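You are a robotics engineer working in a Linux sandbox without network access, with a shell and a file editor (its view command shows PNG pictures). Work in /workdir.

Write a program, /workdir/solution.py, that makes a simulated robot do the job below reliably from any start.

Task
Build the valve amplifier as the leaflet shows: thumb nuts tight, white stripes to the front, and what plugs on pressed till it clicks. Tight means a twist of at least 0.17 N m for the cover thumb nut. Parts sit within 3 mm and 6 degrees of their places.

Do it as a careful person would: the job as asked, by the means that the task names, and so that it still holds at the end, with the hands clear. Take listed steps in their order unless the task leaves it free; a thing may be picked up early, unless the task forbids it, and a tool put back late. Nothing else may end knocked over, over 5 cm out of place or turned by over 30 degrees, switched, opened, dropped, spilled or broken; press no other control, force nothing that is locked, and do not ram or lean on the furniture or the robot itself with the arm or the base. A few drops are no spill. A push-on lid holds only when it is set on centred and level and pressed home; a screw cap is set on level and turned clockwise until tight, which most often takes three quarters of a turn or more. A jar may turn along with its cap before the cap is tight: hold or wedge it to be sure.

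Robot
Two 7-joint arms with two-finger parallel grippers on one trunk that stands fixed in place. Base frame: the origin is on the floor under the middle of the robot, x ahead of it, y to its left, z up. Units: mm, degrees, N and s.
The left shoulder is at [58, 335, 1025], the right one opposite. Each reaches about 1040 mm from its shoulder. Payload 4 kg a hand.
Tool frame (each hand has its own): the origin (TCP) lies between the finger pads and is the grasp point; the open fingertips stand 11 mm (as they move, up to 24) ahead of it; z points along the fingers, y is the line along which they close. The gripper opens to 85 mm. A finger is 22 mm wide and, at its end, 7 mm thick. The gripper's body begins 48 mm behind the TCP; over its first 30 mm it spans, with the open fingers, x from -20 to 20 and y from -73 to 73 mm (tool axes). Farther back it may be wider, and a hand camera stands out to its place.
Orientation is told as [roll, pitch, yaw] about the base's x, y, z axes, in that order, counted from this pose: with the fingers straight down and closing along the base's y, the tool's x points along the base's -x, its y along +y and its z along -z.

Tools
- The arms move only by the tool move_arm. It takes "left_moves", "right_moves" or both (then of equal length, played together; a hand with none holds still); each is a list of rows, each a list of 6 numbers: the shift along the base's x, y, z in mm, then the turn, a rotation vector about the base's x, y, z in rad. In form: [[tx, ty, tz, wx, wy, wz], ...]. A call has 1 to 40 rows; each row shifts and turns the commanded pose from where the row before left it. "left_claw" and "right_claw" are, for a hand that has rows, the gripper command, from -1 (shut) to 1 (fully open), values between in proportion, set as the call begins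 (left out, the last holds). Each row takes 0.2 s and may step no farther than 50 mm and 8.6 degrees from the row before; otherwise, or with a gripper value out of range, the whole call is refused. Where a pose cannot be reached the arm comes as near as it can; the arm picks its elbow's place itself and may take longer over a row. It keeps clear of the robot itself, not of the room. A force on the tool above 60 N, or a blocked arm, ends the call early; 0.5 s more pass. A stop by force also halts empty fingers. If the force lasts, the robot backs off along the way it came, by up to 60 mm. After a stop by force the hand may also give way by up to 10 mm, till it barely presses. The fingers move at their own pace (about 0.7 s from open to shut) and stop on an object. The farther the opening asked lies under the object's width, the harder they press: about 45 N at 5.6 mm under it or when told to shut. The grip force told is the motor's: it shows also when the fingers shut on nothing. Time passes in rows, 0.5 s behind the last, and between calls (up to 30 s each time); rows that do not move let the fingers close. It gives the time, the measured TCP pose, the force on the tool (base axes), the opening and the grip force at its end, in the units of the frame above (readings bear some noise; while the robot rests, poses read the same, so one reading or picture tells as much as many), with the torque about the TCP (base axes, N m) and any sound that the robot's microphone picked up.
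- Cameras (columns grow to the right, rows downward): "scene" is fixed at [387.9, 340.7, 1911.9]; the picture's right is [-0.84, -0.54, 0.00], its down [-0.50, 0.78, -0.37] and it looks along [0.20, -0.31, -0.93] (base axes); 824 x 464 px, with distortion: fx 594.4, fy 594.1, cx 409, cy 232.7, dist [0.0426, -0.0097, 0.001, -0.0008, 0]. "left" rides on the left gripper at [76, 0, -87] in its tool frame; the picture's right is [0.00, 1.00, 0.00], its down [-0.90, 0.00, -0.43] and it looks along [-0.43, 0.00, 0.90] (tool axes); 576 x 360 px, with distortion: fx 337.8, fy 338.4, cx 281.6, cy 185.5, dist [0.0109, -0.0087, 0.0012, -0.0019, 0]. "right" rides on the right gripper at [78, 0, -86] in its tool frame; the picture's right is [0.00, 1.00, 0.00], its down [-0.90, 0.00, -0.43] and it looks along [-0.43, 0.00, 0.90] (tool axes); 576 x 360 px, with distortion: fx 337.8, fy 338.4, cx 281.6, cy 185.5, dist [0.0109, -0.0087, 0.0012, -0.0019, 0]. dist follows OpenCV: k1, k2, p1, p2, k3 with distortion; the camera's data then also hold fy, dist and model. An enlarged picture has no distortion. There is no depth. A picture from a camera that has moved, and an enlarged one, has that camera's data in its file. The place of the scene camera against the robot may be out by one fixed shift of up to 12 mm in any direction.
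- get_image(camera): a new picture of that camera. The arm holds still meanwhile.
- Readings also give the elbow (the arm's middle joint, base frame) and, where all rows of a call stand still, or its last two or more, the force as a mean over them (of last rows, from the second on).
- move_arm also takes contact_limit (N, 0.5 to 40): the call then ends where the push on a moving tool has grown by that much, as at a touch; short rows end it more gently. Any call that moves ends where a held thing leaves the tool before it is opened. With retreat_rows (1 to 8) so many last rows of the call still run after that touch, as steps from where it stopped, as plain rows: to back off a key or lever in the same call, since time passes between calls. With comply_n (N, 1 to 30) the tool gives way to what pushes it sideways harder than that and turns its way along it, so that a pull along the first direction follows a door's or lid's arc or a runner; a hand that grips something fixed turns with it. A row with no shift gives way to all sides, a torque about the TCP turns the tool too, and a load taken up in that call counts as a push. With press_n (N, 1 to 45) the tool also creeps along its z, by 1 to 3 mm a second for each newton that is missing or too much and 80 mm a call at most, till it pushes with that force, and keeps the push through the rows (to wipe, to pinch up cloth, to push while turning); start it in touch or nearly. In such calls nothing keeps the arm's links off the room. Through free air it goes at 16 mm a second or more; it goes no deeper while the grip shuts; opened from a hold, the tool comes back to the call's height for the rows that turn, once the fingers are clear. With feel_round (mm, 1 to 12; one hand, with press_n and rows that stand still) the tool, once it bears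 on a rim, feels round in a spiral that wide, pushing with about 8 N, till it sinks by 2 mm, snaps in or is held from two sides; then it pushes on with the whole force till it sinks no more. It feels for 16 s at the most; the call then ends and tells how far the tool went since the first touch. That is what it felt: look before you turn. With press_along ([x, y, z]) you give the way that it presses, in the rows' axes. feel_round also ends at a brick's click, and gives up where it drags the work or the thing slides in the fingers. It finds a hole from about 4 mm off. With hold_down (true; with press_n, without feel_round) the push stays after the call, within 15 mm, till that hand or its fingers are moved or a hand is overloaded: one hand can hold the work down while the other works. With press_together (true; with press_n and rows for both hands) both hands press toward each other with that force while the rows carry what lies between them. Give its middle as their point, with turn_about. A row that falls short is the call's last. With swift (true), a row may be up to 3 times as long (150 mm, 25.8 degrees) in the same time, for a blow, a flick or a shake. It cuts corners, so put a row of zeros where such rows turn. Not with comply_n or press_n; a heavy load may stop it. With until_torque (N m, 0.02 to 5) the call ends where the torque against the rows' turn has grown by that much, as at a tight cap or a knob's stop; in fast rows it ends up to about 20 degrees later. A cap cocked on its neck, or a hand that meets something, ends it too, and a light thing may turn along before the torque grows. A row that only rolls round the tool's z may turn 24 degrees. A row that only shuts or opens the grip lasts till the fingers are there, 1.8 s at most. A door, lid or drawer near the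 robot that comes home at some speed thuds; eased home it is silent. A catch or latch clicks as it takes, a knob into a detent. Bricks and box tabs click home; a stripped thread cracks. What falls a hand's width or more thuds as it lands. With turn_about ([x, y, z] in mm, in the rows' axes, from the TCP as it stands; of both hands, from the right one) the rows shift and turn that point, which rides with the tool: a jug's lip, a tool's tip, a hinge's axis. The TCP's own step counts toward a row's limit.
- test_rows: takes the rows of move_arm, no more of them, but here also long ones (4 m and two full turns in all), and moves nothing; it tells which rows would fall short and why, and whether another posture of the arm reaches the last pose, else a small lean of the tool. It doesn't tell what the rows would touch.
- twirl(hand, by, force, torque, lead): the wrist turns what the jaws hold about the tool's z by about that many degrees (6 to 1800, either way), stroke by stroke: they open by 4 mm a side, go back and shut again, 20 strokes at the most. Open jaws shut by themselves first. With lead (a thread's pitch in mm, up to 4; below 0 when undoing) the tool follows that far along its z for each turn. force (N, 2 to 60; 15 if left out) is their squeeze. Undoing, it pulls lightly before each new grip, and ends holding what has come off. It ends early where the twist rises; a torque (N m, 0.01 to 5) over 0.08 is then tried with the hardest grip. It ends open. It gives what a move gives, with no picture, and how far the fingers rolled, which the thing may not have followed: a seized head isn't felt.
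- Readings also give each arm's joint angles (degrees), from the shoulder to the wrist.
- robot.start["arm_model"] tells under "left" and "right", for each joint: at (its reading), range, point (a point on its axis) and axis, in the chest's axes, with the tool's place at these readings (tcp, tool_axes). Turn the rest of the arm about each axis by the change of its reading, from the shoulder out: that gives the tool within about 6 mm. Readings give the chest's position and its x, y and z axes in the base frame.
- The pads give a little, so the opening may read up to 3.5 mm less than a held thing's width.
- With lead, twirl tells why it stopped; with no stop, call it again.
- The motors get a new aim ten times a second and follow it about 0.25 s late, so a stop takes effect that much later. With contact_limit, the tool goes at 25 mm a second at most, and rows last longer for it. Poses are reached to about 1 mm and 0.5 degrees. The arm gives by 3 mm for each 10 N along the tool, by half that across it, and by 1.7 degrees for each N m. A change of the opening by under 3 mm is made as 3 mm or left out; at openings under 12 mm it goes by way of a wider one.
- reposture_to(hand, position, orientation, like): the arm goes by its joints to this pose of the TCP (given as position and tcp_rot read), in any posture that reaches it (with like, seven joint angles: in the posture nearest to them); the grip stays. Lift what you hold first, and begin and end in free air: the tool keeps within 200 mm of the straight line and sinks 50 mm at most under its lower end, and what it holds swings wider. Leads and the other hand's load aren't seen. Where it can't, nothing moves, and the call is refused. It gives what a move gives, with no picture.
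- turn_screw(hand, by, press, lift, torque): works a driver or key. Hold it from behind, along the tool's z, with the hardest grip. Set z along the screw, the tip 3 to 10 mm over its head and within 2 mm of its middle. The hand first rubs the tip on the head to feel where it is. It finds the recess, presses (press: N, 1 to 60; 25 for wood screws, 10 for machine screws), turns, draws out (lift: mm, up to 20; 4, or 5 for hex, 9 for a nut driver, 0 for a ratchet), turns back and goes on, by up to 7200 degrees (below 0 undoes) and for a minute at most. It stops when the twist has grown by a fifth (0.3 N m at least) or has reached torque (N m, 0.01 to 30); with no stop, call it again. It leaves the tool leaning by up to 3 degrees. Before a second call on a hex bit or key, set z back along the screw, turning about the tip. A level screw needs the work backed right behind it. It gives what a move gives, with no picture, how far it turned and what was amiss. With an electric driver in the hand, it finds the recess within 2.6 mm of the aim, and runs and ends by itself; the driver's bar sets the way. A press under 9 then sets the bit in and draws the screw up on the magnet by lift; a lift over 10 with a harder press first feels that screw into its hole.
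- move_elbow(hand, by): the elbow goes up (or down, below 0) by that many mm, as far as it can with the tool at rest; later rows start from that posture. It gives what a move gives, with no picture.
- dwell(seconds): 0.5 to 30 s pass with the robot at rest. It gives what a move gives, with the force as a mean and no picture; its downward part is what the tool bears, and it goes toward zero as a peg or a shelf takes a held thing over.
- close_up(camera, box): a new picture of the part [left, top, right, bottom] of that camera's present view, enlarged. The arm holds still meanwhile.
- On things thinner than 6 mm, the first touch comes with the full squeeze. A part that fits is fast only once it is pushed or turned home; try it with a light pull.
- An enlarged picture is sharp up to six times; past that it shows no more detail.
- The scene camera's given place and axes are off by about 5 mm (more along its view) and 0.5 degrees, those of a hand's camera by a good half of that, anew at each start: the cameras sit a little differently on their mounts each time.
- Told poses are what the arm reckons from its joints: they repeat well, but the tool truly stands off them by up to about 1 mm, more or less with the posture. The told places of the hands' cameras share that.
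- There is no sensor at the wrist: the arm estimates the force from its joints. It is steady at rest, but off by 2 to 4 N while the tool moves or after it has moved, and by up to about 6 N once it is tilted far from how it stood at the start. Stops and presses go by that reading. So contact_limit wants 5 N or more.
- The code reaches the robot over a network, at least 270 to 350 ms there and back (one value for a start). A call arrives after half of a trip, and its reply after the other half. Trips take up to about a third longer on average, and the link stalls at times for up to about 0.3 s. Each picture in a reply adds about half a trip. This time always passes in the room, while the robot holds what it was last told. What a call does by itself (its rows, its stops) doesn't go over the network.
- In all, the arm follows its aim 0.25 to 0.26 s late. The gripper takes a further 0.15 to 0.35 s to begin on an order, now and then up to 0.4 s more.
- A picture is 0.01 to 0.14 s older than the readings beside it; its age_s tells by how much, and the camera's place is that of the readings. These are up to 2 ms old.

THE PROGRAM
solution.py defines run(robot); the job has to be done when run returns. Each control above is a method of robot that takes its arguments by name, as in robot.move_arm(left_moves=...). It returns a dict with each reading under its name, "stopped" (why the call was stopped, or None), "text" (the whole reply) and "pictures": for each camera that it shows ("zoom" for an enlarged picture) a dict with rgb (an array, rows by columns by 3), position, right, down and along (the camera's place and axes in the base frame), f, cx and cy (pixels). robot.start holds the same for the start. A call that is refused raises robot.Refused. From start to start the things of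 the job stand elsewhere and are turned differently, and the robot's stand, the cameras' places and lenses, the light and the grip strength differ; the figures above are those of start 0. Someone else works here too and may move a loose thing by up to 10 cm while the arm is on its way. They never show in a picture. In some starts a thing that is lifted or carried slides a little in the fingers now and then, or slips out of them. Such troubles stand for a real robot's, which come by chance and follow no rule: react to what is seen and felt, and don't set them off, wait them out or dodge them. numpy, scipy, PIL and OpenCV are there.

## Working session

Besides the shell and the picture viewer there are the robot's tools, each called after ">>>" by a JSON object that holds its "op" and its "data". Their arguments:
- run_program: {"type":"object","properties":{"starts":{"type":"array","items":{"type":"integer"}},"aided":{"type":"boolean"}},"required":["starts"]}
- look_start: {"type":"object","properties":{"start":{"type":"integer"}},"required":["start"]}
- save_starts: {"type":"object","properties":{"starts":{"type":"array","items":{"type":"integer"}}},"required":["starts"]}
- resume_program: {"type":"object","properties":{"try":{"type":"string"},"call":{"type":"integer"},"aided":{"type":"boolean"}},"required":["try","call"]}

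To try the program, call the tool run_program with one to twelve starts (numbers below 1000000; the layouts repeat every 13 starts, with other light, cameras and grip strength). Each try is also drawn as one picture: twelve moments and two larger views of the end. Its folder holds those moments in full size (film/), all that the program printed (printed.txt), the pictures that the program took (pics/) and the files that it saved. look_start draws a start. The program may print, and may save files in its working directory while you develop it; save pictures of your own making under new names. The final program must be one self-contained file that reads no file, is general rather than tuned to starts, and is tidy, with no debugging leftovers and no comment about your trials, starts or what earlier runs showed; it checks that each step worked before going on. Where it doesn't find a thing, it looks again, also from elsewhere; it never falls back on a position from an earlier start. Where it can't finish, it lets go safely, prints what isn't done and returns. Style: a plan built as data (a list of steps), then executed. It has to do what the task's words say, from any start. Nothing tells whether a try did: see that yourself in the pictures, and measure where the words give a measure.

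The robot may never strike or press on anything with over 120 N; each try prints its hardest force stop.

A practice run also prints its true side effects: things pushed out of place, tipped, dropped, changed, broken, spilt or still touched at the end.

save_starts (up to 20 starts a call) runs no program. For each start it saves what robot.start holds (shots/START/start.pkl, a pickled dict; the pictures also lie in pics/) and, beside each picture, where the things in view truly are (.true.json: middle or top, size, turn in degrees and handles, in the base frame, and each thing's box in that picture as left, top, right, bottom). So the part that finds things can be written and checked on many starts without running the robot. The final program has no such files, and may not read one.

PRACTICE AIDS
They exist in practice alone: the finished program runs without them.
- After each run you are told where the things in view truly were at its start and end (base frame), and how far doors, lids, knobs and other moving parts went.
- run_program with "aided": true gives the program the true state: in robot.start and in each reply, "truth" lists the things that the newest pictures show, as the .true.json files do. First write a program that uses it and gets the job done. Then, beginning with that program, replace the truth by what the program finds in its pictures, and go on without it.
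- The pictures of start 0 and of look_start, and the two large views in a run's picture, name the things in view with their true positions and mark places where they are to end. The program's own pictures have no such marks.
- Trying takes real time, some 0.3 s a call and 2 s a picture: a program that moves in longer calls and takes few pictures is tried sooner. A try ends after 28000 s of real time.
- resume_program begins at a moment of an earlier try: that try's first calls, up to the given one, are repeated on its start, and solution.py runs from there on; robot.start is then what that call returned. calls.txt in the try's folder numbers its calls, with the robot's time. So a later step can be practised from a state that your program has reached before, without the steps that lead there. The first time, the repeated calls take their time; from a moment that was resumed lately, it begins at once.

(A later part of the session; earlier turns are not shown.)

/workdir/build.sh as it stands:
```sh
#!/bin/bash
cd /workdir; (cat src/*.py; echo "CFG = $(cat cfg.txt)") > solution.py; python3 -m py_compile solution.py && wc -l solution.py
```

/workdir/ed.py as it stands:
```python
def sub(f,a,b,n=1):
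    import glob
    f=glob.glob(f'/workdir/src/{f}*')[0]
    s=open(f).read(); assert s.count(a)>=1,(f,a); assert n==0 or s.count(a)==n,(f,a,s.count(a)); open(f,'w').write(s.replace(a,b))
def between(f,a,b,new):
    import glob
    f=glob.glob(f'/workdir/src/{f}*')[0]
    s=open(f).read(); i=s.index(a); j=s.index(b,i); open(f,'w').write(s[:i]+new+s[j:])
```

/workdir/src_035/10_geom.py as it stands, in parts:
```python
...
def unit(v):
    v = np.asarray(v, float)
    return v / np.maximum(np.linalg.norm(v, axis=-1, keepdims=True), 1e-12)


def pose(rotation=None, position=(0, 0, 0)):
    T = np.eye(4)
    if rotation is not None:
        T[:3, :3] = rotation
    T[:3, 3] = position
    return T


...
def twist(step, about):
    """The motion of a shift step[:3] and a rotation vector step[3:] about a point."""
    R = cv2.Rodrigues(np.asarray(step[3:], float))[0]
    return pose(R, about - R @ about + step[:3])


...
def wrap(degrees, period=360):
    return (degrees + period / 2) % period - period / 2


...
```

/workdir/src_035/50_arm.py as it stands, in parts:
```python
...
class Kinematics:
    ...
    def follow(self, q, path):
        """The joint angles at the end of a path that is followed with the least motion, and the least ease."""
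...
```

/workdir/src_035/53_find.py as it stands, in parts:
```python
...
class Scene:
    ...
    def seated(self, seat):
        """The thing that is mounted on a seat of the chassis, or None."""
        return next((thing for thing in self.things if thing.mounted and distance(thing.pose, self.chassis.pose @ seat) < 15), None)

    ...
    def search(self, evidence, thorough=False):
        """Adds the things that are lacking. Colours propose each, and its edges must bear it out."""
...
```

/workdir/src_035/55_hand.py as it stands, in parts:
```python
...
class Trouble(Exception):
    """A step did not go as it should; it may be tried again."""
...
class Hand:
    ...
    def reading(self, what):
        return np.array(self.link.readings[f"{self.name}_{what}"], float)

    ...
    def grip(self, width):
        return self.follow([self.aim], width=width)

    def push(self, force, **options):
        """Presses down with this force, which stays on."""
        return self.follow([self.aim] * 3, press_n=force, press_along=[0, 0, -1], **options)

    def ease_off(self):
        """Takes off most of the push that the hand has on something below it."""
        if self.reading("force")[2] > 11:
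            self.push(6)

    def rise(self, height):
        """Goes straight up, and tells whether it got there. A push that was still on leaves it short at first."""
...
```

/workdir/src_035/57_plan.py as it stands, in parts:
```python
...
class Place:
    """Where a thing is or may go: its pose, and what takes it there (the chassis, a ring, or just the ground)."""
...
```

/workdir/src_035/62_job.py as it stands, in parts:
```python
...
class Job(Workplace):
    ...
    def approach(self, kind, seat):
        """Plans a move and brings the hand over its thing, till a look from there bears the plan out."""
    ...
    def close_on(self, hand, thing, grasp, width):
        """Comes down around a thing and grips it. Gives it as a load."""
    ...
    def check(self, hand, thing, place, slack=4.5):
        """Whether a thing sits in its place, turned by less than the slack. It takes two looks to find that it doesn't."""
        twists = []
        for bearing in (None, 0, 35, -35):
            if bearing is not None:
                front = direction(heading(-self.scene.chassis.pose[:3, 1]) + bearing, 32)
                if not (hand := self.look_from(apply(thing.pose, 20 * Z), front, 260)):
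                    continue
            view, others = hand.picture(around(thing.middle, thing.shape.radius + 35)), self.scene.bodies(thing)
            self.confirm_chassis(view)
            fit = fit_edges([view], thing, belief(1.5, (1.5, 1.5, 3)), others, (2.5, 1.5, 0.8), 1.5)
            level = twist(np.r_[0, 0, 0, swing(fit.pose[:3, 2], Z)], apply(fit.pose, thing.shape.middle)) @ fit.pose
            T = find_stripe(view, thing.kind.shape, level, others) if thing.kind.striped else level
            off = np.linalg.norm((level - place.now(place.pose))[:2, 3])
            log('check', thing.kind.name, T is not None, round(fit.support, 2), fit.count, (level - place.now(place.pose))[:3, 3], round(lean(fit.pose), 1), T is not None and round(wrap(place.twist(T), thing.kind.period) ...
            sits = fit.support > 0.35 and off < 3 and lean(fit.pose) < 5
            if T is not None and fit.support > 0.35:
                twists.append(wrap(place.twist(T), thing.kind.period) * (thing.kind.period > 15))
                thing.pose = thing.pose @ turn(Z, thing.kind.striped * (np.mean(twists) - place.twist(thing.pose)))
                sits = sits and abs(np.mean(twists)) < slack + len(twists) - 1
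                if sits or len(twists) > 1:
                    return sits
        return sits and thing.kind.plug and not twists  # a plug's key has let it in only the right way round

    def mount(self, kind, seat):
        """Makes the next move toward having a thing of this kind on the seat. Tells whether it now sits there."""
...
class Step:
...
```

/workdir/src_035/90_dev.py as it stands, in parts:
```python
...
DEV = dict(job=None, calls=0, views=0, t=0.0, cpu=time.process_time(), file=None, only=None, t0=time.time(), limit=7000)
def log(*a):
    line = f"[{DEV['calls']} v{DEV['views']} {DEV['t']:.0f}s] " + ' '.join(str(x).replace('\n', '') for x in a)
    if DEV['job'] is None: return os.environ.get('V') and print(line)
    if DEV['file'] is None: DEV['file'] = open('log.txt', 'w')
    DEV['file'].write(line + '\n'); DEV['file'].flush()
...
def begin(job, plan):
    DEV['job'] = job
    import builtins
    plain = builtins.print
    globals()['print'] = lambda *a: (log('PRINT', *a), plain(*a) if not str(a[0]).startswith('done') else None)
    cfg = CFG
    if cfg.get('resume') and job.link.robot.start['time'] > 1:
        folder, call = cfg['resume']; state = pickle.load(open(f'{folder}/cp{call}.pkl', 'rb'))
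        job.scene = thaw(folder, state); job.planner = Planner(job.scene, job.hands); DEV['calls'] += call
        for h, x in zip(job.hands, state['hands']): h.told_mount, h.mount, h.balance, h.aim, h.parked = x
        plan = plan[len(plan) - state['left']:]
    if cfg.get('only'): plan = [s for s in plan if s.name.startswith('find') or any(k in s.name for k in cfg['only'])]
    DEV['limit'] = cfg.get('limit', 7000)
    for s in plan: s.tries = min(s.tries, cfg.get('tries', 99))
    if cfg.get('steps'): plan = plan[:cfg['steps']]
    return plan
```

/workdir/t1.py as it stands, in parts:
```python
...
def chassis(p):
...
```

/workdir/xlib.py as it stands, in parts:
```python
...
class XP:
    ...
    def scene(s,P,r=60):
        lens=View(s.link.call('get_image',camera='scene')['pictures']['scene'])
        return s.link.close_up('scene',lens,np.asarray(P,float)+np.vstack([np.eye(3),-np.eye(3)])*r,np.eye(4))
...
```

```bash
cd /workdir && cat > t104.py <<'EOF'
import re,glob,numpy as np
rows=[]
for f in sorted(glob.glob('runs/03[1235]*/log.txt')):
    tilt=None;tr=None;pressed=False;checks=[];F=None;kind=None
    for l in open(f):
        m=re.search(r'\] plan (.+?) \[.* (left|right) .* tilts (\d+) (\d+)',l)
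        if m or 'done: put' in l:
            if checks: rows.append((f[5:-8],kind,hand,tilt,tr,F,checks))
            checks=[];pressed=False
            if m: kind,hand,tilt=m[1],m[2],int(m[4]);tr=None
        m=re.search(r'\] trued (?:knob )?(\S+)',l)
        if m: tr=m[1]
        if 'snap' in l and 'press_n' in l:
            pressed=True; F=re.findall(r'\[(-?[\d.]+), (-?[\d.]+), (-?[\d.]+)\]',l)[-1]
        m=re.search(r'\] check .* (\S+)$',l.strip())
        if m and pressed: checks.append(m[1])
for kind in ('knob','capacitor','rectifier','power valve','driver valve'):
    rs=[r for r in rows if r[1]==kind]
    print(kind,len(rs))
    for lo,hi in ((0,5),(5,15),(15,25),(25,35),(35,50)):
        v=[abs(float([c for c in r[6] if c!='False'][-1])) for r in rs if lo<=r[3]<hi and any(c!='False' for c in r[6])]
        if v: print('   tilt',lo,hi,len(v),'rms %.1f max %.1f'%(np.sqrt(np.mean(np.square(v))),max(v)))
    for r in rs:
        if any(c!='False' and abs(float(c))>2.8 for c in r[6]): print('      ',*r)
EOF
python3 t104.py | cut -c1-170
```

```text
knob 84
   tilt 0 5 30 rms 1.0 max 3.6
   tilt 5 15 44 rms 1.2 max 4.9
   tilt 15 25 8 rms 0.5 max 1.1
   tilt 25 35 1 rms 0.8 max 0.8
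   tilt 35 50 1 rms 0.4 max 0.4
       032_start183 knob right 0 0.2 ('-5.6', '-7.1', '20.1') ['3.6']
       033_start196 knob right 10 0.0 ('-5.0', '-3.5', '22.1') ['-2.9']
       035_start202 knob right 10 -0.2 ('-11.4', '-2.4', '32.2') ['-5.1', '-4.9']
capacitor 56
   tilt 0 5 2 rms 0.9 max 1.2
   tilt 5 15 6 rms 1.5 max 3.4
   tilt 15 25 31 rms 1.9 max 8.0
   tilt 25 35 16 rms 2.2 max 7.7
   tilt 35 50 1 rms 0.0 max 0.0
       031_start170 capacitor left 30 None ('-11.0', '7.4', '32.1') ['0.0', '7.0', '7.7']
       031_start172 capacitor left 20 None ('-9.8', '-1.1', '20.7') ['3.4']
       031_start174 capacitor left 30 None ('-4.6', '2.4', '2.4') ['0.0', '-3.0']
       032_start183 capacitor left 20 -2.3 ('-3.7', '3.1', '21.2') ['False', '-3.2']
       032_start185 capacitor left 20 2.0 ('0.3', '-1.3', '17.5') ['-8.1', '-8.0']
       033_start197 capacitor right 20 False ('-8.8', '-3.6', '31.9') ['False', '3.1']
       035_start203 capacitor left 10 False ('-3.6', '1.0', '35.0') ['False', '3.4']
rectifier 28
   tilt 0 5 3 rms 0.1 max 0.2
   tilt 5 15 20 rms 1.0 max 1.6
   tilt 15 25 5 rms 0.5 max 0.9
power valve 115
   tilt 0 5 15 rms 0.7 max 1.8
   tilt 5 15 49 rms 1.2 max 5.5
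   tilt 15 25 33 rms 1.7 max 6.9
   tilt 25 35 16 rms 1.3 max 3.5
   tilt 35 50 2 rms 0.8 max 1.0
       031_start170 power valve left 10 None ('-9.4', '5.7', '32.3') ['0.0', '-5.5', '-5.5']
       031_start172 power valve left 20 None ('-6.5', '1.8', '32.2') ['0.0', '7.3', '6.9']
       035_start205 power valve left 30 False ('-6.6', '2.5', '31.0') ['False', '-3.5']
       035_start205 power valve left 20 False ('-6.8', '1.2', '30.6') ['69.1', '-0.9']
       035_start205 power valve right 20 False ('-6.9', '-3.3', '33.6') ['False', '-4.9', '-4.4']
driver valve 58
   tilt 0 5 20 rms 0.9 max 3.0
   tilt 5 15 11 rms 3.0 max 7.0
   tilt 15 25 21 rms 2.5 max 10.0
   tilt 25 35 6 rms 1.1 max 1.5
       031_start177 driver valve left 20 None ('-4.6', '4.7', '32.6') ['0.0', '-10.4', '0.0', '-10.0']
       031_start177 driver valve right 10 None ('-2.8', '-2.8', '33.4') ['-6.3', '-6.0']
       031_start177 driver valve left 10 None ('-7.0', '0.7', '22.4') ['-0.0', '-6.2', '-7.0']
       032_start188 driver valve left 20 2.9 ('-5.7', '3.3', '32.0') ['False', '3.0']
       035_start215 driver valve left 0 False ('-6.6', '2.3', '34.8') ['False', '3.0']
```

```bash
cd /workdir && cat > t105.py <<'EOF'
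import re,glob,sys,numpy as np
np.set_printoptions(precision=2,suppress=True)
def vec(s): return np.array(s.split(),float)
out=[]
for f in sorted(glob.glob(f'runs/{sys.argv[1]}*/log.txt')):
    last=None; base=None; kind=None; tr=None; pend=None
    for l in open(f):
        m=re.search(r'\] plan (.+?) \[.* tilts (\d+) (\d+)',l)
        if m: kind,tilt=m[1],int(m[3])
        m=re.search(r'\] (?:trued (?:knob )?|check .* )(-?[\d.]+)$',l.strip())
        if m:
            if pend is not None and 'check' in l: pend.append(float(m[1])-(tr if tr is not None else np.nan)); pend=None
            tr=float(m[1])
        m=re.search(r"mv (.) \d+ (\{.*\}) at \[(.*?)\] err .* F \[(.*?)\] Mz",l)
        if not m: continue
        p,F=vec(m[3]),vec(m[4])
        if "'ply_n': 3" in m[2]:
            if base is None: base=last; out.append([kind,tilt,m[1]]); pend=out[-1]
            r=np.r_[(p-[58,335 if m[1]=='l' else -335,0])[:2],0]; d=np.linalg.norm(r); r/=d; t=np.cross([0,0,1],r)
            out[-1][3:]=[d,(F-base[1])@r,(F-base[1])@t,(F-base[1])[2],(p-base[0])@r,(p-base[0])@t,(p-base[0])[2]]
        else: base=None
        last=(p,F)
for kind in ('fuse carrier','capacitor','rectifier','power valve','driver valve','knob'):
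    A=np.array([o[3:10] for o in out if o[0]==kind])
    if len(A): print(kind,len(A),'reach Fr Ft Fz dr dt dz',A.mean(0),A.std(0))
B=np.array([[o[1]]+o[3:11] for o in out if len(o)==11 and np.isfinite(o[10]) and abs(o[10])<15 and o[0]!='fuse carrier'])
print(len(B),'twist change rms',np.sqrt(np.mean(B[:,-1]**2)).round(2)); print('corr with |twist|: tilt reach |Fr| |Ft| Fz |dr| |dt| |dz|',np.array([np.corrcoef(np.abs(B[:,i]),np.abs(B[:,-1]))[0,1] for i in range(8)]))
print(B[np.abs(B[:,-1]).argsort()[::-1][:12]])
A=np.array([o[3:10] for o in out]); print('Fr/Fz by reach',[(lo,np.mean((A[:,1]/A[:,3])[(A[:,0]>lo)&(A[:,0]<lo+60)&(A[:,3]>12)]).round(2)) for lo in range(520,860,60)])
EOF
python3 t105.py '03[35]' 2>/dev/null | cut -c1-220
```

```text
fuse carrier 14 reach Fr Ft Fz dr dt dz [736.76  -6.57  -0.16  21.73   0.31  -0.17  -9.8 ] [54.04  2.92  1.12  6.68  0.45  0.4   2.87]
capacitor 27 reach Fr Ft Fz dr dt dz [758.27  -7.9   -0.21  26.47  -0.3   -0.09  -1.85] [53.09  2.43  0.82  8.32  0.48  0.4   0.47]
rectifier 14 reach Fr Ft Fz dr dt dz [709.57  -4.42   0.16  28.21  -0.4    0.07  -1.33] [17.76  1.51  1.36  4.86  0.29  0.28  0.17]
power valve 57 reach Fr Ft Fz dr dt dz [706.55  -6.5    0.11  28.25  -0.1    0.03  -1.41] [49.09  1.9   1.08  5.65  0.56  0.44  0.24]
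driver valve 28 reach Fr Ft Fz dr dt dz [670.53  -6.84   0.06  27.17  -0.15  -0.27  -1.43] [65.97  1.61  0.91  4.95  0.41  0.42  0.32]
knob 42 reach Fr Ft Fz dr dt dz [651.34  -5.36  -0.12  26.44  -0.27  -0.1   -2.24] [38.88  2.23  0.76  7.12  0.47  0.32  1.43]
167 twist change rms 1.0
corr with |twist|: tilt reach |Fr| |Ft| Fz |dr| |dt| |dz| [ 0.01 -0.03 -0.03  0.12 -0.    0.17 -0.07  0.18]
[[ 10.   620.34 -10.29   1.02  33.5    1.07   0.18  -4.    -4.9 ]
 [  0.   623.98  -4.3    1.99  20.4    0.19   0.06  -1.6    2.9 ]
 [ 10.   677.03  -6.37  -0.96  19.7    0.31  -0.08  -2.1   -2.9 ]
 [ 20.   675.19  -6.33  -1.59  33.3   -0.24   0.2   -1.2    2.8 ]
 [ 10.   621.63  -9.15   0.35  22.7    0.13   0.05  -1.9   -2.7 ]
 [ 20.   674.81  -7.78  -0.91  32.6    0.48  -0.41  -1.4    2.7 ]
 [ 30.   749.42  -5.15   0.6   31.    -0.81  -0.04  -1.2    2.6 ]
 [ 20.   750.48  -7.06   1.48  31.8   -0.19   0.11  -1.4    2.6 ]
 [ 10.   735.71  -1.28  -0.98  -2.     1.06  -0.42  -3.6    2.5 ]
 [ 10.   693.85  -7.06   0.24  32.6   -0.28  -0.35  -1.4    2.5 ]
 [  0.   643.19  -5.92  -1.4   32.9   -1.08   0.12  -2.1    2.5 ]
 [ 20.   748.54  -5.6    2.57  31.6   -0.02   0.58  -1.3    2.3 ]]
Fr/Fz by reach [(520, np.float64(-0.2)), (580, np.float64(-0.25)), (640, np.float64(-0.22)), (700, np.float64(-0.23)), (760, np.float64(-0.3)), (820, np.float64(nan))]
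```

```bash
cd /workdir && python3 - <<'EOF'
from ed import *
sub('62', '''                twists.append(wrap(place.twist(T), thing.kind.period) * (thing.kind.period > 15))
''', '''                newest = wrap(place.twist(T), thing.kind.period) * (thing.kind.period > 15)
                twists = [earlier for earlier in twists if abs(earlier - newest) < 4] + [newest]
''')
sub('62', 'It takes two looks to find that it doesn\'t."""', 'Only two looks that agree deny it."""')
sub('55', '''    def push(self, force, **options):
        """Presses down with this force, which stays on."""
        return self.follow([self.aim] * 3, press_n=force, press_along=[0, 0, -1], **options)
''', '''    def push(self, force, **options):
        """Presses down with this force, which stays on; below zero, it pulls.

        Under a load the arm gives outward too, so it is aimed a little inward unless it is to feel its way."""
        inward = unit((self.arm.shoulder - self.aim[:3, 3]) * [1, 1, 0]) * (0 if "feel_round" in options else 0.15)
        along = np.sign(force) * unit(inward - Z)
        return self.follow([self.aim] * 3, press_n=abs(force), press_along=along.tolist(), **options)
''')
sub('90', '''    if cfg.get('steps')''', '''    if cfg.get('pulltest'):
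        def pulltest(job, kind, seat):
            thing = job.scene.seated(seat); thing.mounted = False
            move = job.approach(kind, Place(job.scene.chassis.pose @ seat, job.scene.chassis, kind.entry, kind.gate, kind.home, kind.clicks))
            hand = move.hand; load = job.close_on(hand, thing, move.grasp, move.width); z = hand.pose[2, 3]; job.link.clicked = True
            for force in (10, 15, 20, 26, 33, 45):
                hand.push(-force, comply_n=3); log('PULL', kind.name, force, round(hand.pose[2, 3] - z, 1), hand.reading('force'), job.link.clicked)
                if hand.pose[2, 3] - z > 6: break
            if job.link.clicked: hand.push(3); hand.grip(45); hand.rise(60); thing.mounted = True; return True
            job.scene.things.remove(thing); job.load = load; raise Trouble('pulled')
        def once(job, kind, seat):
            if not DEV.get(kind.name): DEV[kind.name] = 1; return pulltest(job, kind, seat)
            return Job.mount(job, kind, seat)
        plan = [x for s in plan for x in ([s, Step('pull ' + s.name, once, s.arguments)] if s.arguments else [s])]
    if cfg.get('steps')''')
EOF
echo "dict(tries=6,limit=3000,only=['power valve 2','driver valve 1','knob 3'],pulltest=1)" > cfg.txt; ./build.sh
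```

```text
2849 solution.py
```

>>> {"op": "run_program", "data": {"starts": [196,199,205], "aided": true}}

```text
start 196: the program ran to its end; ended at 508 s after 265 calls; force stops 0; side effects: none; picture: runs/036_start196/film.png
truly, at the start (base frame, mm): amplifier chassis middle [700.0, -20.0, 816.0], turned -90.0 degrees; transformer cover middle [745.0, -277.0, 785.0], turned -58.0 degrees; transformer cover middle [784.0, -387.0, 785.0], turned -73.0 degrees; rectifier valve middle [735.0, 335.0, 815.0], turned -65.0 degrees; power valve middle [575.0, 265.0, 808.0], turned -120.0 degrees; power valve middle [655.0, 335.0, 808.0], turned -80.0 degrees; power valve middle [655.0, 195.0, 808.0], turned -50.0 degrees; power valve middle [735.0, 265.0, 808.0], turned -105.0 degrees; driver valve middle [575.0, 195.0, 798.0], turned -125.0 degrees; driver valve middle [655.0, 265.0, 798.0], turned -70.0 degrees; filter capacitor middle [735.0, 195.0, 799.0], turned -60.0 degrees; filter capacitor middle [575.0, 335.0, 799.0], turned -115.0 degrees; cover thumb nut middle [690.0, -235.0, 768.0], turned -90.0 degrees; cover thumb nut middle [690.0, -303.0, 768.0], turned -90.0 degrees; fuse carrier middle [813.0, -491.0, 759.0], turned 154.0 degrees; pointer knob middle [539.0, -320.0, 770.0], turned -92.0 degrees
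truly, at the end (base frame, mm): amplifier chassis middle [700.0, -20.0, 816.0], turned -90.0 degrees; transformer cover middle [745.0, -277.0, 785.0], turned -58.0 degrees; transformer cover middle [784.0, -387.0, 785.0], turned -73.0 degrees; rectifier valve middle [735.0, 335.0, 815.0], turned -65.0 degrees; power valve middle [575.0, 265.0, 808.0], turned -120.0 degrees; power valve middle [655.0, 335.0, 808.0], turned -80.0 degrees; power valve middle [655.0, 194.0, 808.0], turned -90.0 degrees; power valve middle [688.0, 41.0, 856.0], turned -90.0 degrees; driver valve middle [576.0, 194.0, 798.0], turned -88.0 degrees; driver valve middle [626.0, 102.0, 846.0], turned -90.0 degrees; filter capacitor middle [735.0, 195.0, 799.0], turned -60.0 degrees; filter capacitor middle [575.0, 335.0, 799.0], turned -115.0 degrees; cover thumb nut middle [690.0, -235.0, 768.0], turned -90.0 degrees; cover thumb nut middle [690.0, -303.0, 768.0], turned -90.0 degrees; fuse carrier middle [813.0, -491.0, 759.0], turned 154.0 degrees; pointer knob middle [539.0, -320.0, 770.0], turned -92.0 degrees
  pulled
  pulled
  pulled

start 199: the program ran to its end; ended at 440 s after 232 calls; force stops 0; side effects: none; picture: runs/036_start199/film.png
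truly, at the start (base frame, mm): amplifier chassis middle [700.0, -20.0, 816.0], turned -90.0 degrees; transformer cover middle [802.0, -250.0, 785.0], turned -70.0 degrees; transformer cover middle [810.0, -445.0, 780.0], turned 10.0 degrees; rectifier valve middle [735.0, 335.0, 815.0], turned -65.0 degrees; power valve middle [575.0, 265.0, 808.0], turned -120.0 degrees; power valve middle [655.0, 335.0, 808.0], turned -80.0 degrees; power valve middle [655.0, 195.0, 808.0], turned -50.0 degrees; power valve middle [735.0, 265.0, 808.0], turned -105.0 degrees; driver valve middle [575.0, 195.0, 798.0], turned -125.0 degrees; driver valve middle [655.0, 265.0, 798.0], turned -70.0 degrees; filter capacitor middle [735.0, 195.0, 799.0], turned -60.0 degrees; filter capacitor middle [575.0, 335.0, 799.0], turned -115.0 degrees; cover thumb nut middle [690.0, -235.0, 768.0], turned -90.0 degrees; cover thumb nut middle [690.0, -303.0, 768.0], turned -90.0 degrees; fuse carrier middle [784.0, -332.0, 770.0], turned -14.0 degrees; pointer knob middle [725.0, -210.0, 770.0], turned 8.0 degrees
truly, at the end (base frame, mm): amplifier chassis middle [700.0, -20.0, 816.0], turned -90.0 degrees; transformer cover middle [802.0, -250.0, 785.0], turned -70.0 degrees; transformer cover middle [810.0, -445.0, 780.0], turned 10.0 degrees; rectifier valve middle [735.0, 335.0, 815.0], turned -65.0 degrees; power valve middle [575.0, 265.0, 808.0], turned -120.0 degrees; power valve middle [655.0, 335.0, 808.0], turned -80.0 degrees; power valve middle [654.0, 195.0, 808.0], turned -90.0 degrees; power valve middle [688.0, 41.0, 856.0], turned -90.0 degrees; driver valve middle [575.0, 194.0, 798.0], turned -90.0 degrees; driver valve middle [626.0, 102.0, 846.0], turned -89.0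 degrees; filter capacitor middle [735.0, 195.0, 799.0], turned -60.0 degrees; filter capacitor middle [575.0, 335.0, 799.0], turned -115.0 degrees; cover thumb nut middle [690.0, -235.0, 768.0], turned -90.0 degrees; cover thumb nut middle [690.0, -303.0, 768.0], turned -90.0 degrees; fuse carrier middle [784.0, -334.0, 770.0], turned -90.0 degrees; pointer knob middle [628.0, -78.0, 824.0], turned -90.0 degrees
  pulled
  pulled

start 205: the program ran to its end; ended at 351 s after 176 calls; force stops 0; side effects: none; picture: runs/036_start205/film.png
truly, at the start (base frame, mm): amplifier chassis middle [675.0, -48.0, 816.0], turned -178.0 degrees; transformer cover middle [821.0, -284.0, 785.0], turned -116.0 degrees; transformer cover middle [765.0, -393.0, 785.0], turned -105.0 degrees; rectifier valve middle [735.0, 335.0, 815.0], turned -65.0 degrees; power valve middle [575.0, 265.0, 808.0], turned -120.0 degrees; power valve middle [655.0, 335.0, 808.0], turned -80.0 degrees; power valve middle [655.0, 195.0, 808.0], turned -50.0 degrees; power valve middle [735.0, 265.0, 808.0], turned -105.0 degrees; driver valve middle [575.0, 195.0, 798.0], turned -125.0 degrees; driver valve middle [655.0, 265.0, 798.0], turned -70.0 degrees; filter capacitor middle [722.0, 108.0, 776.0], turned 90.0 degrees; filter capacitor middle [669.0, 136.0, 776.0], turned -58.0 degrees; cover thumb nut middle [690.0, -235.0, 768.0], turned -90.0 degrees; cover thumb nut middle [690.0, -303.0, 768.0], turned -90.0 degrees; fuse carrier middle [654.0, -378.0, 770.0], turned -130.0 degrees; pointer knob middle [551.0, -232.0, 770.0], turned -150.0 degrees
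truly, at the end (base frame, mm): amplifier chassis middle [675.0, -48.0, 816.0], turned -178.0 degrees; transformer cover middle [821.0, -284.0, 785.0], turned -116.0 degrees; transformer cover middle [765.0, -393.0, 785.0], turned -105.0 degrees; rectifier valve middle [735.0, 335.0, 815.0], turned -65.0 degrees; power valve middle [575.0, 265.0, 808.0], turned -120.0 degrees; power valve middle [655.0, 335.0, 808.0], turned -80.0 degrees; power valve middle [736.0, -34.0, 856.0], turned -178.0 degrees; power valve middle [735.0, 265.0, 808.0], turned -105.0 degrees; driver valve middle [575.0, 195.0, 798.0], turned -125.0 degrees; driver valve middle [795.0, 30.0, 846.0], turned -178.0 degrees; filter capacitor middle [722.0, 109.0, 776.0], turned 99.0 degrees; filter capacitor middle [669.0, 135.0, 776.0], turned -54.0 degrees; cover thumb nut middle [690.0, -235.0, 768.0], turned -90.0 degrees; cover thumb nut middle [690.0, -303.0, 768.0], turned -90.0 degrees; fuse carrier middle [654.0, -378.0, 770.0], turned -130.0 degrees; pointer knob middle [615.0, 22.0, 824.0], turned -176.0 degrees
```

```bash
cd /workdir && for d in runs/036_*; do echo == $d; grep -E "PULL|heard: |ply_n': 3}.* at|'ess_n': 6|check " $d/log.txt | sed -E 's/ q \[[^]]*\]//; s/the commanded pose.*\[\]//; s/.along.: \[[^]]*\]//; s/ err \[[^]]*\]//' | grep -v "  call" | cut -c1-130 | awk '/PULL/{print; next} {if (!/ess_n.: (10|15|20|26|33|45),/) print}' | head -48; done; python3 t105.py 036 2>/dev/null | head -4 | cut -c1-200
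```

```text
== runs/036_start196
[49 v27 129s] check power valve False 0.91 100 [ 0.3 -0.4  2.8] 1.3 False
[51 v28 132s] check power valve True 0.73 81 [0.4 0.2 2.6] 1.0 -0.0
[58 v29 145s]     mv l 3 {'ess_n': 28, , 'ply_n': 3} at [686.9  44.8 869.9] 0.7 F [-4.   0.5 16.8] Mz 0.21 w 27.6 
[59 v29 147s]     mv l 3 {'ess_n': 37, , 'ply_n': 3} at [686.8  44.8 868.8] 0.1 F [-2.8  0.2 33.8] Mz 0.19 w 27.6 
[60 v29 148s]     mv l 3 {'ess_n': 6, } at [686.8  44.7 868.8] 0.1 F [-0.8 -0.9 10.5] Mz 0.08 w 27.6 
[64 v30 153s] check power valve False 0.93 103 [ 0.1 -0.5  1.5] 1.4 False
[66 v31 157s] check power valve True 0.79 87 [0.2 0.  1. ] 1.6 -0.2
[73 v33 174s] PULL power valve 10 0.0 [ -1.4   0.5 -14.2] True
[74 v33 176s] PULL power valve 15 0.0 [ -1.1   0.4 -11.9] True
[75 v33 178s] PULL power valve 20 0.0 [ -2.3   3.  -12.5] True
[76 v33 180s] PULL power valve 26 0.1 [-2.9  2.1 -0.8] True
[77 v33 181s] PULL power valve 33 29.9 [-0.8 -1.8  0.7] False
[109 v46 239s]     mv l 3 {'ess_n': 28, , 'ply_n': 3} at [684.9  44.  869.5] 0.3 F [-1.4 -2.3 16.5] Mz 0.19 w 27.6 
[110 v46 241s]     mv l 3 {'ess_n': 6, } at [684.9  43.9 869.5] 0.1 F [-2.1 -1.   8.2] Mz 0.12 w 27.6 
[114 v47 246s] check power valve False 0.79 87 [ 0.6 -0.8  0.9] 1.9 False
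[116 v48 249s] check power valve True 0.75 84 [-0.3  0.2 -0.2] 0.9 0.4
[133 v55 281s]     mv l 3 {'ess_n': 28, , 'ply_n': 3} at [625.1 102.7 872.8] 0.5 F [-2.1 -1.2 20.7] Mz 0.14 w 26.0 
[134 v55 283s]     mv l 3 {'ess_n': 6, } at [625.2 102.7 872.8] 0.0 F [-0.3 -1.2  6.6] Mz 0.12 w 26.0 
[138 v56 287s] check driver valve False 0.81 87 [ 0.2 -0.3  0.2] 0.6 False
[140 v57 291s] check driver valve True 0.83 92 [-0.1 -0.1  0.2] 0.4 -0.7
[147 v59 305s] PULL driver valve 10 0.1 [  1.6  -0.5 -15.5] True
[148 v59 306s] PULL driver valve 15 0.1 [ -1.8   1.4 -15.4] True
[149 v59 308s] PULL driver valve 20 0.2 [ -1.8   1.1 -18.1] True
[150 v59 310s] PULL driver valve 26 21.5 [-1.3 -0.6 -2. ] False
[182 v71 363s] check driver valve False 0.83 89 [-0.  -0.1  3.3] 1.3 False
[184 v72 366s] check driver valve True 0.71 79 [ 0.5 -0.3  2.5] 1.3 -0.4
[191 v73 378s]     mv l 3 {'ess_n': 28, , 'ply_n': 3} at [626.6 103.  870.4] 0.3 F [-2.   1.8 22. ] Mz 0.17 w 26.8 
[192 v73 380s]     mv l 3 {'ess_n': 6, } at [626.7 102.9 870.4] 0.1 F [-0.1  0.7  7.8] Mz 0.2 w 26.8 
[196 v74 384s] check driver valve False 0.74 78 [-0.3 -0.1 -0.4] 0.6 False
[198 v75 388s] check driver valve True 0.86 95 [ 0.1 -0.2 -0.3] 0.3 -1.2
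[219 v83 432s]     mv r 3 {'ess_n': 28, , 'ply_n': 3} at [627.7 -78.2 842.7] 0.4 F [-2.6 -3.9 24.6] Mz -0.05 w 25.6 
[220 v83 433s]     mv r 3 {'ess_n': 6, } at [627.8 -78.2 842.7] 0.2 F [ 1.2 -1.8  7.8] Mz -0.11 w 25.6 
[224 v84 438s] check knob True 0.95 85 [-0.3 -0.3  0.3] 0.3 -0.4
[231 v86 451s] PULL knob 10 0.0 [ -1.2   2.1 -17.7] True
[232 v86 452s] PULL knob 15 0.0 [ -4.7   0.8 -14.5] True
[233 v86 454s] PULL knob 20 0.0 [ -2.    2.1 -19.2] True
[234 v86 455s] PULL knob 26 18.3 [ 2.3  0.1 -0.4] False
[259 v94 494s]     mv r 3 {'ess_n': 28, , 'ply_n': 3} at [627.9 -79.4 843.2] 0.5 F [-2.6 -3.5 24. ] Mz -0.08 w 25.6 
[260 v94 495s]     mv r 3 {'ess_n': 6, } at [628.  -79.3 843.2] 0.1 F [ 1.3 -1.9  6.6] Mz -0.07 w 25.6 
[264 v95 500s] check knob True 0.96 88 [-0.1 -0.2 -0.1] 0.3 -0.2
== runs/036_start199
[48 v27 111s] check power valve False 0.89 97 [ 0.3 -0.8  2.3] 1.5 False
[50 v28 114s] check power valve True 0.83 93 [ 0.  -0.1  2.9] 1.0 0.0
[56 v29 126s]     mv l 3 {'ess_n': 28, , 'ply_n': 3} at [687.   44.4 869. ] 0.9 F [ 0.4  1.2 20.5] Mz 0.26 w 27.8 
[57 v29 127s]     mv l 3 {'ess_n': 37, , 'ply_n': 3} at [686.8  44.7 867.9] 0.4 F [ 4.9  0.2 28.9] Mz 0.06 w 27.8 
[58 v29 129s]     mv l 3 {'ess_n': 6, } at [686.9  44.6 867.9] 0.1 F [5.9 0.4 9.3] Mz -0.08 w 27.8 
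[62 v30 134s] check power valve False 0.92 101 [ 0.3 -0.9  0.7] 1.7 False
[64 v31 137s] check power valve True 0.86 94 [-0.4  0.2 -0.3] 1.1 0.4
[71 v33 154s] PULL power valve 10 0.0 [ -2.3   3.6 -11.4] True
[72 v33 156s] PULL power valve 15 0.0 [  2.3   0.6 -14.6] True
[73 v33 157s] PULL power valve 20 0.0 [  2.1  -2.3 -13.7] True
[74 v33 159s] PULL power valve 26 32.8 [ 1.   0.3 -2.7] False
[107 v46 218s]     mv l 3 {'ess_n': 28, , 'ply_n': 3} at [685.   43.5 869.3] 0.7 F [-3.2  1.2 17.7] Mz 0.18 w 27.8 
[108 v46 220s]     mv l 3 {'ess_n': 37, , 'ply_n': 3} at [685.8  42.9 868.4] 0.6 F [-0.6 -0.7 33.1] Mz 0.24 w 27.8 
[109 v46 221s]     mv l 3 {'ess_n': 6, } at [685.9  42.9 868.4] 0.1 F [ 4.4 -2.6  7.4] Mz 0.2 w 27.8 
[113 v47 226s] check power valve True 0.82 87 [ 0.6 -0.8  0.9] 2.1 1.5
[130 v54 258s]     mv l 3 {'ess_n': 28, , 'ply_n': 3} at [625.1 102.8 868.9] 0.6 F [ 2.5 -1.3 18.2] Mz 0.16 w 25.9 
[131 v54 259s]     mv l 3 {'ess_n': 6, } at [625.1 102.8 868.9] 0.1 F [2.6 0.  6.3] Mz 0.18 w 25.9 
[135 v55 264s] check driver valve True 0.83 90 [ 0.  -0.3  0.3] 0.2 -0.3
[142 v57 278s] PULL driver valve 10 11.0 [-2.3  2.1 16.5] False
[173 v69 329s] check driver valve False 0.76 84 [ 0.3 -0.6  0.7] 0.5 False
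[175 v70 332s] check driver valve True 0.76 85 [ 0.6 -0.1  1.7] 0.7 1.1
[182 v71 344s]     mv l 3 {'ess_n': 28, , 'ply_n': 3} at [626.  102.  869.7] 0.5 F [ 1.   0.8 21.3] Mz 0.08 w 25.9 
[183 v71 345s]     mv l 3 {'ess_n': 6, } at [626.  102.  869.7] 0.1 F [1.  0.2 6.7] Mz 0.02 w 25.9 
[187 v72 350s] check driver valve False 0.84 92 [ 0.  -0.2 -0. ] 0.2 False
[189 v73 353s] check driver valve True 0.83 93 [ 0.1 -0.2  0. ] 0.5 0.6
[210 v81 399s]     mv r 3 {'ess_n': 28, , 'ply_n': 3} at [629.2 -77.9 845.8] 0.7 F [-1.9 -1.5 24.9] Mz 0.16 w 25.5 
[211 v81 400s]     mv r 3 {'ess_n': 37, , 'ply_n': 3} at [628.5 -78.4 845.1] 0.6 F [ 0.  -0.5 34.3] Mz 0.24 w 25.5 
[212 v81 402s]     mv r 3 {'ess_n': 6, } at [628.8 -78.4 845.1] 0.4 F [4.8 2.1 8.2] Mz 0.29 w 25.5 
[216 v82 406s] check knob True 0.93 85 [ 0.7 -0.3 -0.5] 0.3 -0.1
[223 v84 418s] PULL knob 10 0.0 [ -1.1  -0.3 -13.8] True
[224 v84 420s] PULL knob 15 0.0 [ -1.3  -0.8 -15.1] True
[225 v84 421s] PULL knob 20 0.0 [ -0.6   0.1 -16.6] True
[226 v84 423s] PULL knob 26 0.0 [  1.5  -1.7 -16.5] True
[227 v84 425s] PULL knob 33 0.2 [-1.5 -3.3  0.5] True
[228 v84 426s] PULL knob 45 0.2 [  3.9  -1.9 -13.3] True
== runs/036_start205
[46 v25 123s] check power valve False 0.91 67 [-0.6  0.8 -0.1] 2.1 False
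[48 v26 126s] check power valve True 0.92 105 [ 0.6 -0.7  2.3] 1.4 -0.2
[54 v27 139s]     mv l 3 {'ess_n': 28, , 'ply_n': 3} at [729.5 -31.6 867.1] 0.7 F [-3.9  1.6 19.6] Mz 0.11 w 28.1 
[55 v27 140s]     mv l 3 {'ess_n': 37, , 'ply_n': 3} at [729.8 -30.8 866.4] 0.5 F [ 0.4 -0.9 31.5] Mz 0.05 w 28.1 
[56 v27 142s]     mv l 3 {'ess_n': 6, } at [729.9 -30.9 866.4] 0.1 F [-0.2 -1.3 10.9] Mz 0.1 w 28.1 
[60 v28 146s] check power valve False 0.91 68 [ 0.4  0.1 -0.2] 0.5 False
[62 v29 149s] check power valve True 0.91 103 [ 0.2 -0.6  1. ] 1.7 0.4
[70 v31 169s] PULL power valve 10 0.1 [-3.3  0.3 -8.4] True
[71 v31 170s] PULL power valve 15 0.2 [-4.3  1.3 -8.3] True
[72 v31 172s] PULL power valve 20 0.3 [-0.4  0.5 -8.4] True
[73 v31 174s] PULL power valve 26 0.5 [-2.9  3.7  2.4] True
[74 v31 175s] PULL power valve 33 0.6 [-1.2  4.  -2.9] True
[75 v31 177s] PULL power valve 45 0.6 [-3.4  4.   2.3] True
[98 v39 218s] check driver valve False 0.92 49 [ 0.3 -0.2  2.4] 0.3 False
[100 v40 220s] check driver valve True 0.8 88 [0.4 0.9 3.5] 0.7 -0.8
[106 v41 230s]     mv l 3 {'ess_n': 28, , 'ply_n': 3} at [787.   33.5 873. ] 0.9 F [-3.3  2.7 18.5] Mz 0.1 w 26.9 
[107 v41 232s]     mv l 3 {'ess_n': 37, , 'ply_n': 3} at [786.6  33.8 871.9] 1.2 F [-2.8  3.2 31.8] Mz 0.04 w 26.9 
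[108 v41 233s]     mv l 3 {'ess_n': 6, } at [787.   33.6 871.9] 0.6 F [ 3.2  0.3 11.4] Mz 0.04 w 26.9 
[112 v42 238s] check driver valve False 0.89 47 [0.4 0.  0.8] 0.1 False
[114 v43 240s] check driver valve True 0.87 98 [0.6 1.  1.4] 0.5 -0.3
[121 v45 254s] PULL driver valve 10 0.0 [ -1.9   1.1 -11.6] True
[122 v45 255s] PULL driver valve 15 0.0 [ -4.8   3.4 -10.9] True
[123 v45 256s] PULL driver valve 20 0.1 [ -2.5   2.4 -11.1] True
[124 v45 258s] PULL driver valve 26 0.2 [-4.7  4.1  1.6] True
[125 v45 260s] PULL driver valve 33 0.3 [-1.6  3.9 -4.4] True
[126 v45 262s] PULL driver valve 45 0.4 [-3.5  4.6  1.6] True
[153 v55 313s]     mv r 3 {'ess_n': 28, , 'ply_n': 3} at [615.7  22.7 842.5] 0.6 F [-1.  -0.2 24. ] Mz 0.11 w 25.5 
[154 v55 314s]     mv r 3 {'ess_n': 37, , 'ply_n': 3} at [615.5  22.8 841.1] 0.7 F [ 2.5  1.2 33.1] Mz -0.02 w 25.5 
[155 v55 316s]     mv r 3 {'ess_n': 6, } at [615.7  22.9 841.1] 0.6 F [3.  2.8 9.2] Mz -0.07 w 25.5 
[159 v56 320s] check knob True 0.95 85 [0.1 0.3 0.6] 0.3 1.8
[166 v58 333s] PULL knob 10 0.0 [ -3.2   1.  -13.3] True
[167 v58 334s] PULL knob 15 0.0 [ -2.5   2.5 -12.5] True
[168 v58 336s] PULL knob 20 0.0 [ -1.4   3.3 -13.9] True
[169 v58 337s] PULL knob 26 0.0 [ -0.6   4.7 -14. ] True
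[170 v58 339s] PULL knob 33 0.0 [-4.   0.4  0.7] True
[171 v58 341s] PULL knob 45 0.3 [-0.4  3.4 -7.3] True
power valve 8 reach Fr Ft Fz dr dt dz [712.53  -0.45  -0.03  16.49   1.57  -0.34   7.  ] [30.69  1.93  1.29 14.69  2.6   1.07 14.09]
driver valve 8 reach Fr Ft Fz dr dt dz [658.57  -2.53   0.93  15.71   1.04   0.13   3.14] [75.36  1.98  1.35 10.63  1.68  0.72  8.04]
knob 7 reach Fr Ft Fz dr dt dz [636.59   0.54  -1.31   9.59   0.55  -0.1    1.79] [17.27  2.55  1.66 16.23  1.6   0.31  6.81]
17 twist change rms 0.97
```

```bash
cd /workdir && awk -F'[][ ]' '$2>=69 && $2<=76' runs/036_start205/log.txt | sed -E 's/ q \[[^]]*\]//; s/.(press_)?along.: \[[^]]*\]//' | cut -c1-330 | grep -v PULL;  awk -F'[][ ]' '$2>=141 && $2<=143' runs/036_start199/log.txt | sed -E 's/ q \[[^]]*\]//; s/.(press_)?along.: \[[^]]*\]//' | cut -c1-330 | grep -v PULL; grep -h "heard" runs/036*/log.txt | grep -o "heard[^]]*" | sort | uniq -c
```

```text
[69 v31 168s]     mv l 1 {'_claw': -1.0} at [730.7 -29.5 865.3] err [-0.9  0.5  0.6] 0.0 F [-0.6  0.3  2.4] Mz 0.16 w 28.1 
[70 v31 169s]   call move_arm {'press_n': 10, , 'comply_n': 3} None [] [-3.3, 0.3, -8.4] 28.1 []
[70 v31 169s]     mv l 3 {'ess_n': 10, , 'ply_n': 3} at [730.8 -29.6 865.4] err [-0.8  0.4  0.7] 0.4 F [-3.3  0.3 -8.4] Mz 0.13 w 28.1 
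[71 v31 170s]   call move_arm {'press_n': 15, , 'comply_n': 3} None [] [-4.3, 1.3, -8.3] 28.1 []
[71 v31 170s]     mv l 3 {'ess_n': 15, , 'ply_n': 3} at [730.9 -29.6 865.5] err [0.1 0.  0.1] 0.4 F [-4.3  1.3 -8.3] Mz 0.07 w 28.1 
[72 v31 172s]   call move_arm {'press_n': 20, , 'comply_n': 3} None [] [-0.4, 0.5, -8.4] 27.6 []
[72 v31 172s]     mv l 3 {'ess_n': 20, , 'ply_n': 3} at [731.  -29.7 865.6] err [ 0.1 -0.1  0.1] 0.3 F [-0.4  0.5 -8.4] Mz 0.1 w 27.6 
[73 v31 174s]   call move_arm {'press_n': 26, , 'comply_n': 3} stopped in row 3 (left hand): the arm was blocked; the commanded pose is now the measured one [] [-2.9, 3.7, 2.4] 27.6 []
[73 v31 174s]     mv l 3 {'ess_n': 26, , 'ply_n': 3} at [731.1 -29.9 865.8] err [ 0.1 -0.2  0.2] 0.9 F [-2.9  3.7  2.4] Mz 0.14 w 27.6 
[74 v31 175s]   call move_arm {'press_n': 33, , 'comply_n': 3} None [] [-1.2, 4.0, -2.9] 27.6 []
[74 v31 175s]     mv l 3 {'ess_n': 33, , 'ply_n': 3} at [731.1 -30.  865.9] err [ 0.  -0.1  0.1] 0.5 F [-1.2  4.  -2.9] Mz 0.1 w 27.6 
[75 v31 177s]   call move_arm {'press_n': 45, , 'comply_n': 3} stopped in row 3 (left hand): the arm was blocked; the commanded pose is now the measured one [] [-3.4, 4.0, 2.3] 27.6 []
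[75 v31 177s]     mv l 3 {'ess_n': 45, , 'ply_n': 3} at [731.2 -30.  865.9] err [0.1 0.  0. ] 0.3 F [-3.4  4.   2.3] Mz 0.16 w 27.6 
[76 v31 178s]   call move_arm {'press_n': 3, } None [] [-4.2, 4.5, 2.6] 27.6 []
[76 v31 178s]     mv l 3 {'ess_n': 3, } at [731.2 -30.  865.9] err [0. 0. 0.] 0.1 F [-4.2  4.5  2.6] Mz 0.16 w 27.6 
[141 v57 276s]     mv l 1 {'_claw': -1.0} at [626.5 100.9 867. ] err [-0.8 -0.5  0. ] 0.9 F [ 2.8 -1.2 -0.5] Mz 0.35 w 26.3 
[142 v57 278s]   call move_arm {'press_n': 10, , 'comply_n': 3} None ['heard: pop'] [-2.3, 2.1, 16.5] 26.3 []
[142 v57 278s]     mv l 3 {'ess_n': 10, , 'ply_n': 3} at [629.7 101.7 878. ] err [ 2.4  0.3 11. ] 1.7 F [-2.3  2.1 16.5] Mz 0.22 w 26.3 
[142 v57 278s] 
[142 v57 278s] PRINT   pulled
      5 heard: pop'
     14 heard: snap'
```

```bash
cd /workdir && python3 - <<'EOF'
from ed import *
sub('90', "hand.push(-force, comply_n=3); log", "hand.push(-force); log")
EOF
echo "dict(tries=6,limit=3000,only=['power valve 2','driver valve 1','knob 3'],pulltest=1)" > cfg.txt; ./build.sh
```

```text
2849 solution.py
```

>>> {"op": "run_program", "data": {"starts": [199,205], "aided": true}}

```text
start 199: the program ran to its end; ended at 517 s after 268 calls; force stops 0; side effects: none; picture: runs/037_start199/film.png
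truly, at the start (base frame, mm): amplifier chassis middle [700.0, -20.0, 816.0], turned -90.0 degrees; transformer cover middle [802.0, -250.0, 785.0], turned -70.0 degrees; transformer cover middle [810.0, -445.0, 780.0], turned 10.0 degrees; rectifier valve middle [735.0, 335.0, 815.0], turned -65.0 degrees; power valve middle [575.0, 265.0, 808.0], turned -120.0 degrees; power valve middle [655.0, 335.0, 808.0], turned -80.0 degrees; power valve middle [655.0, 195.0, 808.0], turned -50.0 degrees; power valve middle [735.0, 265.0, 808.0], turned -105.0 degrees; driver valve middle [575.0, 195.0, 798.0], turned -125.0 degrees; driver valve middle [655.0, 265.0, 798.0], turned -70.0 degrees; filter capacitor middle [735.0, 195.0, 799.0], turned -60.0 degrees; filter capacitor middle [575.0, 335.0, 799.0], turned -115.0 degrees; cover thumb nut middle [690.0, -235.0, 768.0], turned -90.0 degrees; cover thumb nut middle [690.0, -303.0, 768.0], turned -90.0 degrees; fuse carrier middle [784.0, -332.0, 770.0], turned -14.0 degrees; pointer knob middle [725.0, -210.0, 770.0], turned 8.0 degrees
truly, at the end (base frame, mm): amplifier chassis middle [700.0, -20.0, 816.0], turned -90.0 degrees; transformer cover middle [802.0, -250.0, 785.0], turned -70.0 degrees; transformer cover middle [810.0, -445.0, 780.0], turned 10.0 degrees; rectifier valve middle [735.0, 335.0, 815.0], turned -65.0 degrees; power valve middle [575.0, 265.0, 808.0], turned -120.0 degrees; power valve middle [655.0, 335.0, 808.0], turned -80.0 degrees; power valve middle [655.0, 195.0, 808.0], turned -90.0 degrees; power valve middle [688.0, 41.0, 856.0], turned -90.0 degrees; driver valve middle [575.0, 194.0, 798.0], turned -90.0 degrees; driver valve middle [626.0, 102.0, 846.0], turned -89.0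 degrees; filter capacitor middle [735.0, 195.0, 799.0], turned -60.0 degrees; filter capacitor middle [575.0, 335.0, 799.0], turned -115.0 degrees; cover thumb nut middle [690.0, -235.0, 768.0], turned -90.0 degrees; cover thumb nut middle [690.0, -303.0, 768.0], turned -90.0 degrees; fuse carrier middle [784.0, -334.0, 770.0], turned -90.0 degrees; pointer knob middle [628.0, -78.0, 824.0], turned -89.0 degrees
  pulled
  pulled
  pulled

start 205: the program ran to its end; ended at 358 s after 179 calls; force stops 0; side effects: none; picture: runs/037_start205/film.png
truly, at the start (base frame, mm): amplifier chassis middle [675.0, -48.0, 816.0], turned -178.0 degrees; transformer cover middle [821.0, -284.0, 785.0], turned -116.0 degrees; transformer cover middle [765.0, -393.0, 785.0], turned -105.0 degrees; rectifier valve middle [735.0, 335.0, 815.0], turned -65.0 degrees; power valve middle [575.0, 265.0, 808.0], turned -120.0 degrees; power valve middle [655.0, 335.0, 808.0], turned -80.0 degrees; power valve middle [655.0, 195.0, 808.0], turned -50.0 degrees; power valve middle [735.0, 265.0, 808.0], turned -105.0 degrees; driver valve middle [575.0, 195.0, 798.0], turned -125.0 degrees; driver valve middle [655.0, 265.0, 798.0], turned -70.0 degrees; filter capacitor middle [722.0, 108.0, 776.0], turned 90.0 degrees; filter capacitor middle [669.0, 136.0, 776.0], turned -58.0 degrees; cover thumb nut middle [690.0, -235.0, 768.0], turned -90.0 degrees; cover thumb nut middle [690.0, -303.0, 768.0], turned -90.0 degrees; fuse carrier middle [654.0, -378.0, 770.0], turned -130.0 degrees; pointer knob middle [551.0, -232.0, 770.0], turned -150.0 degrees
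truly, at the end (base frame, mm): amplifier chassis middle [675.0, -48.0, 816.0], turned -178.0 degrees; transformer cover middle [821.0, -284.0, 785.0], turned -116.0 degrees; transformer cover middle [765.0, -393.0, 785.0], turned -105.0 degrees; rectifier valve middle [735.0, 335.0, 815.0], turned -65.0 degrees; power valve middle [575.0, 265.0, 808.0], turned -120.0 degrees; power valve middle [655.0, 335.0, 808.0], turned -80.0 degrees; power valve middle [736.0, -34.0, 856.0], turned -176.0 degrees; power valve middle [735.0, 265.0, 808.0], turned -105.0 degrees; driver valve middle [575.0, 195.0, 798.0], turned -125.0 degrees; driver valve middle [795.0, 30.0, 846.0], turned -177.0 degrees; filter capacitor middle [722.0, 109.0, 776.0], turned 99.0 degrees; filter capacitor middle [669.0, 135.0, 776.0], turned -54.0 degrees; cover thumb nut middle [690.0, -235.0, 768.0], turned -90.0 degrees; cover thumb nut middle [690.0, -303.0, 768.0], turned -90.0 degrees; fuse carrier middle [654.0, -378.0, 770.0], turned -130.0 degrees; pointer knob middle [615.0, 22.0, 824.0], turned -176.0 degrees
```

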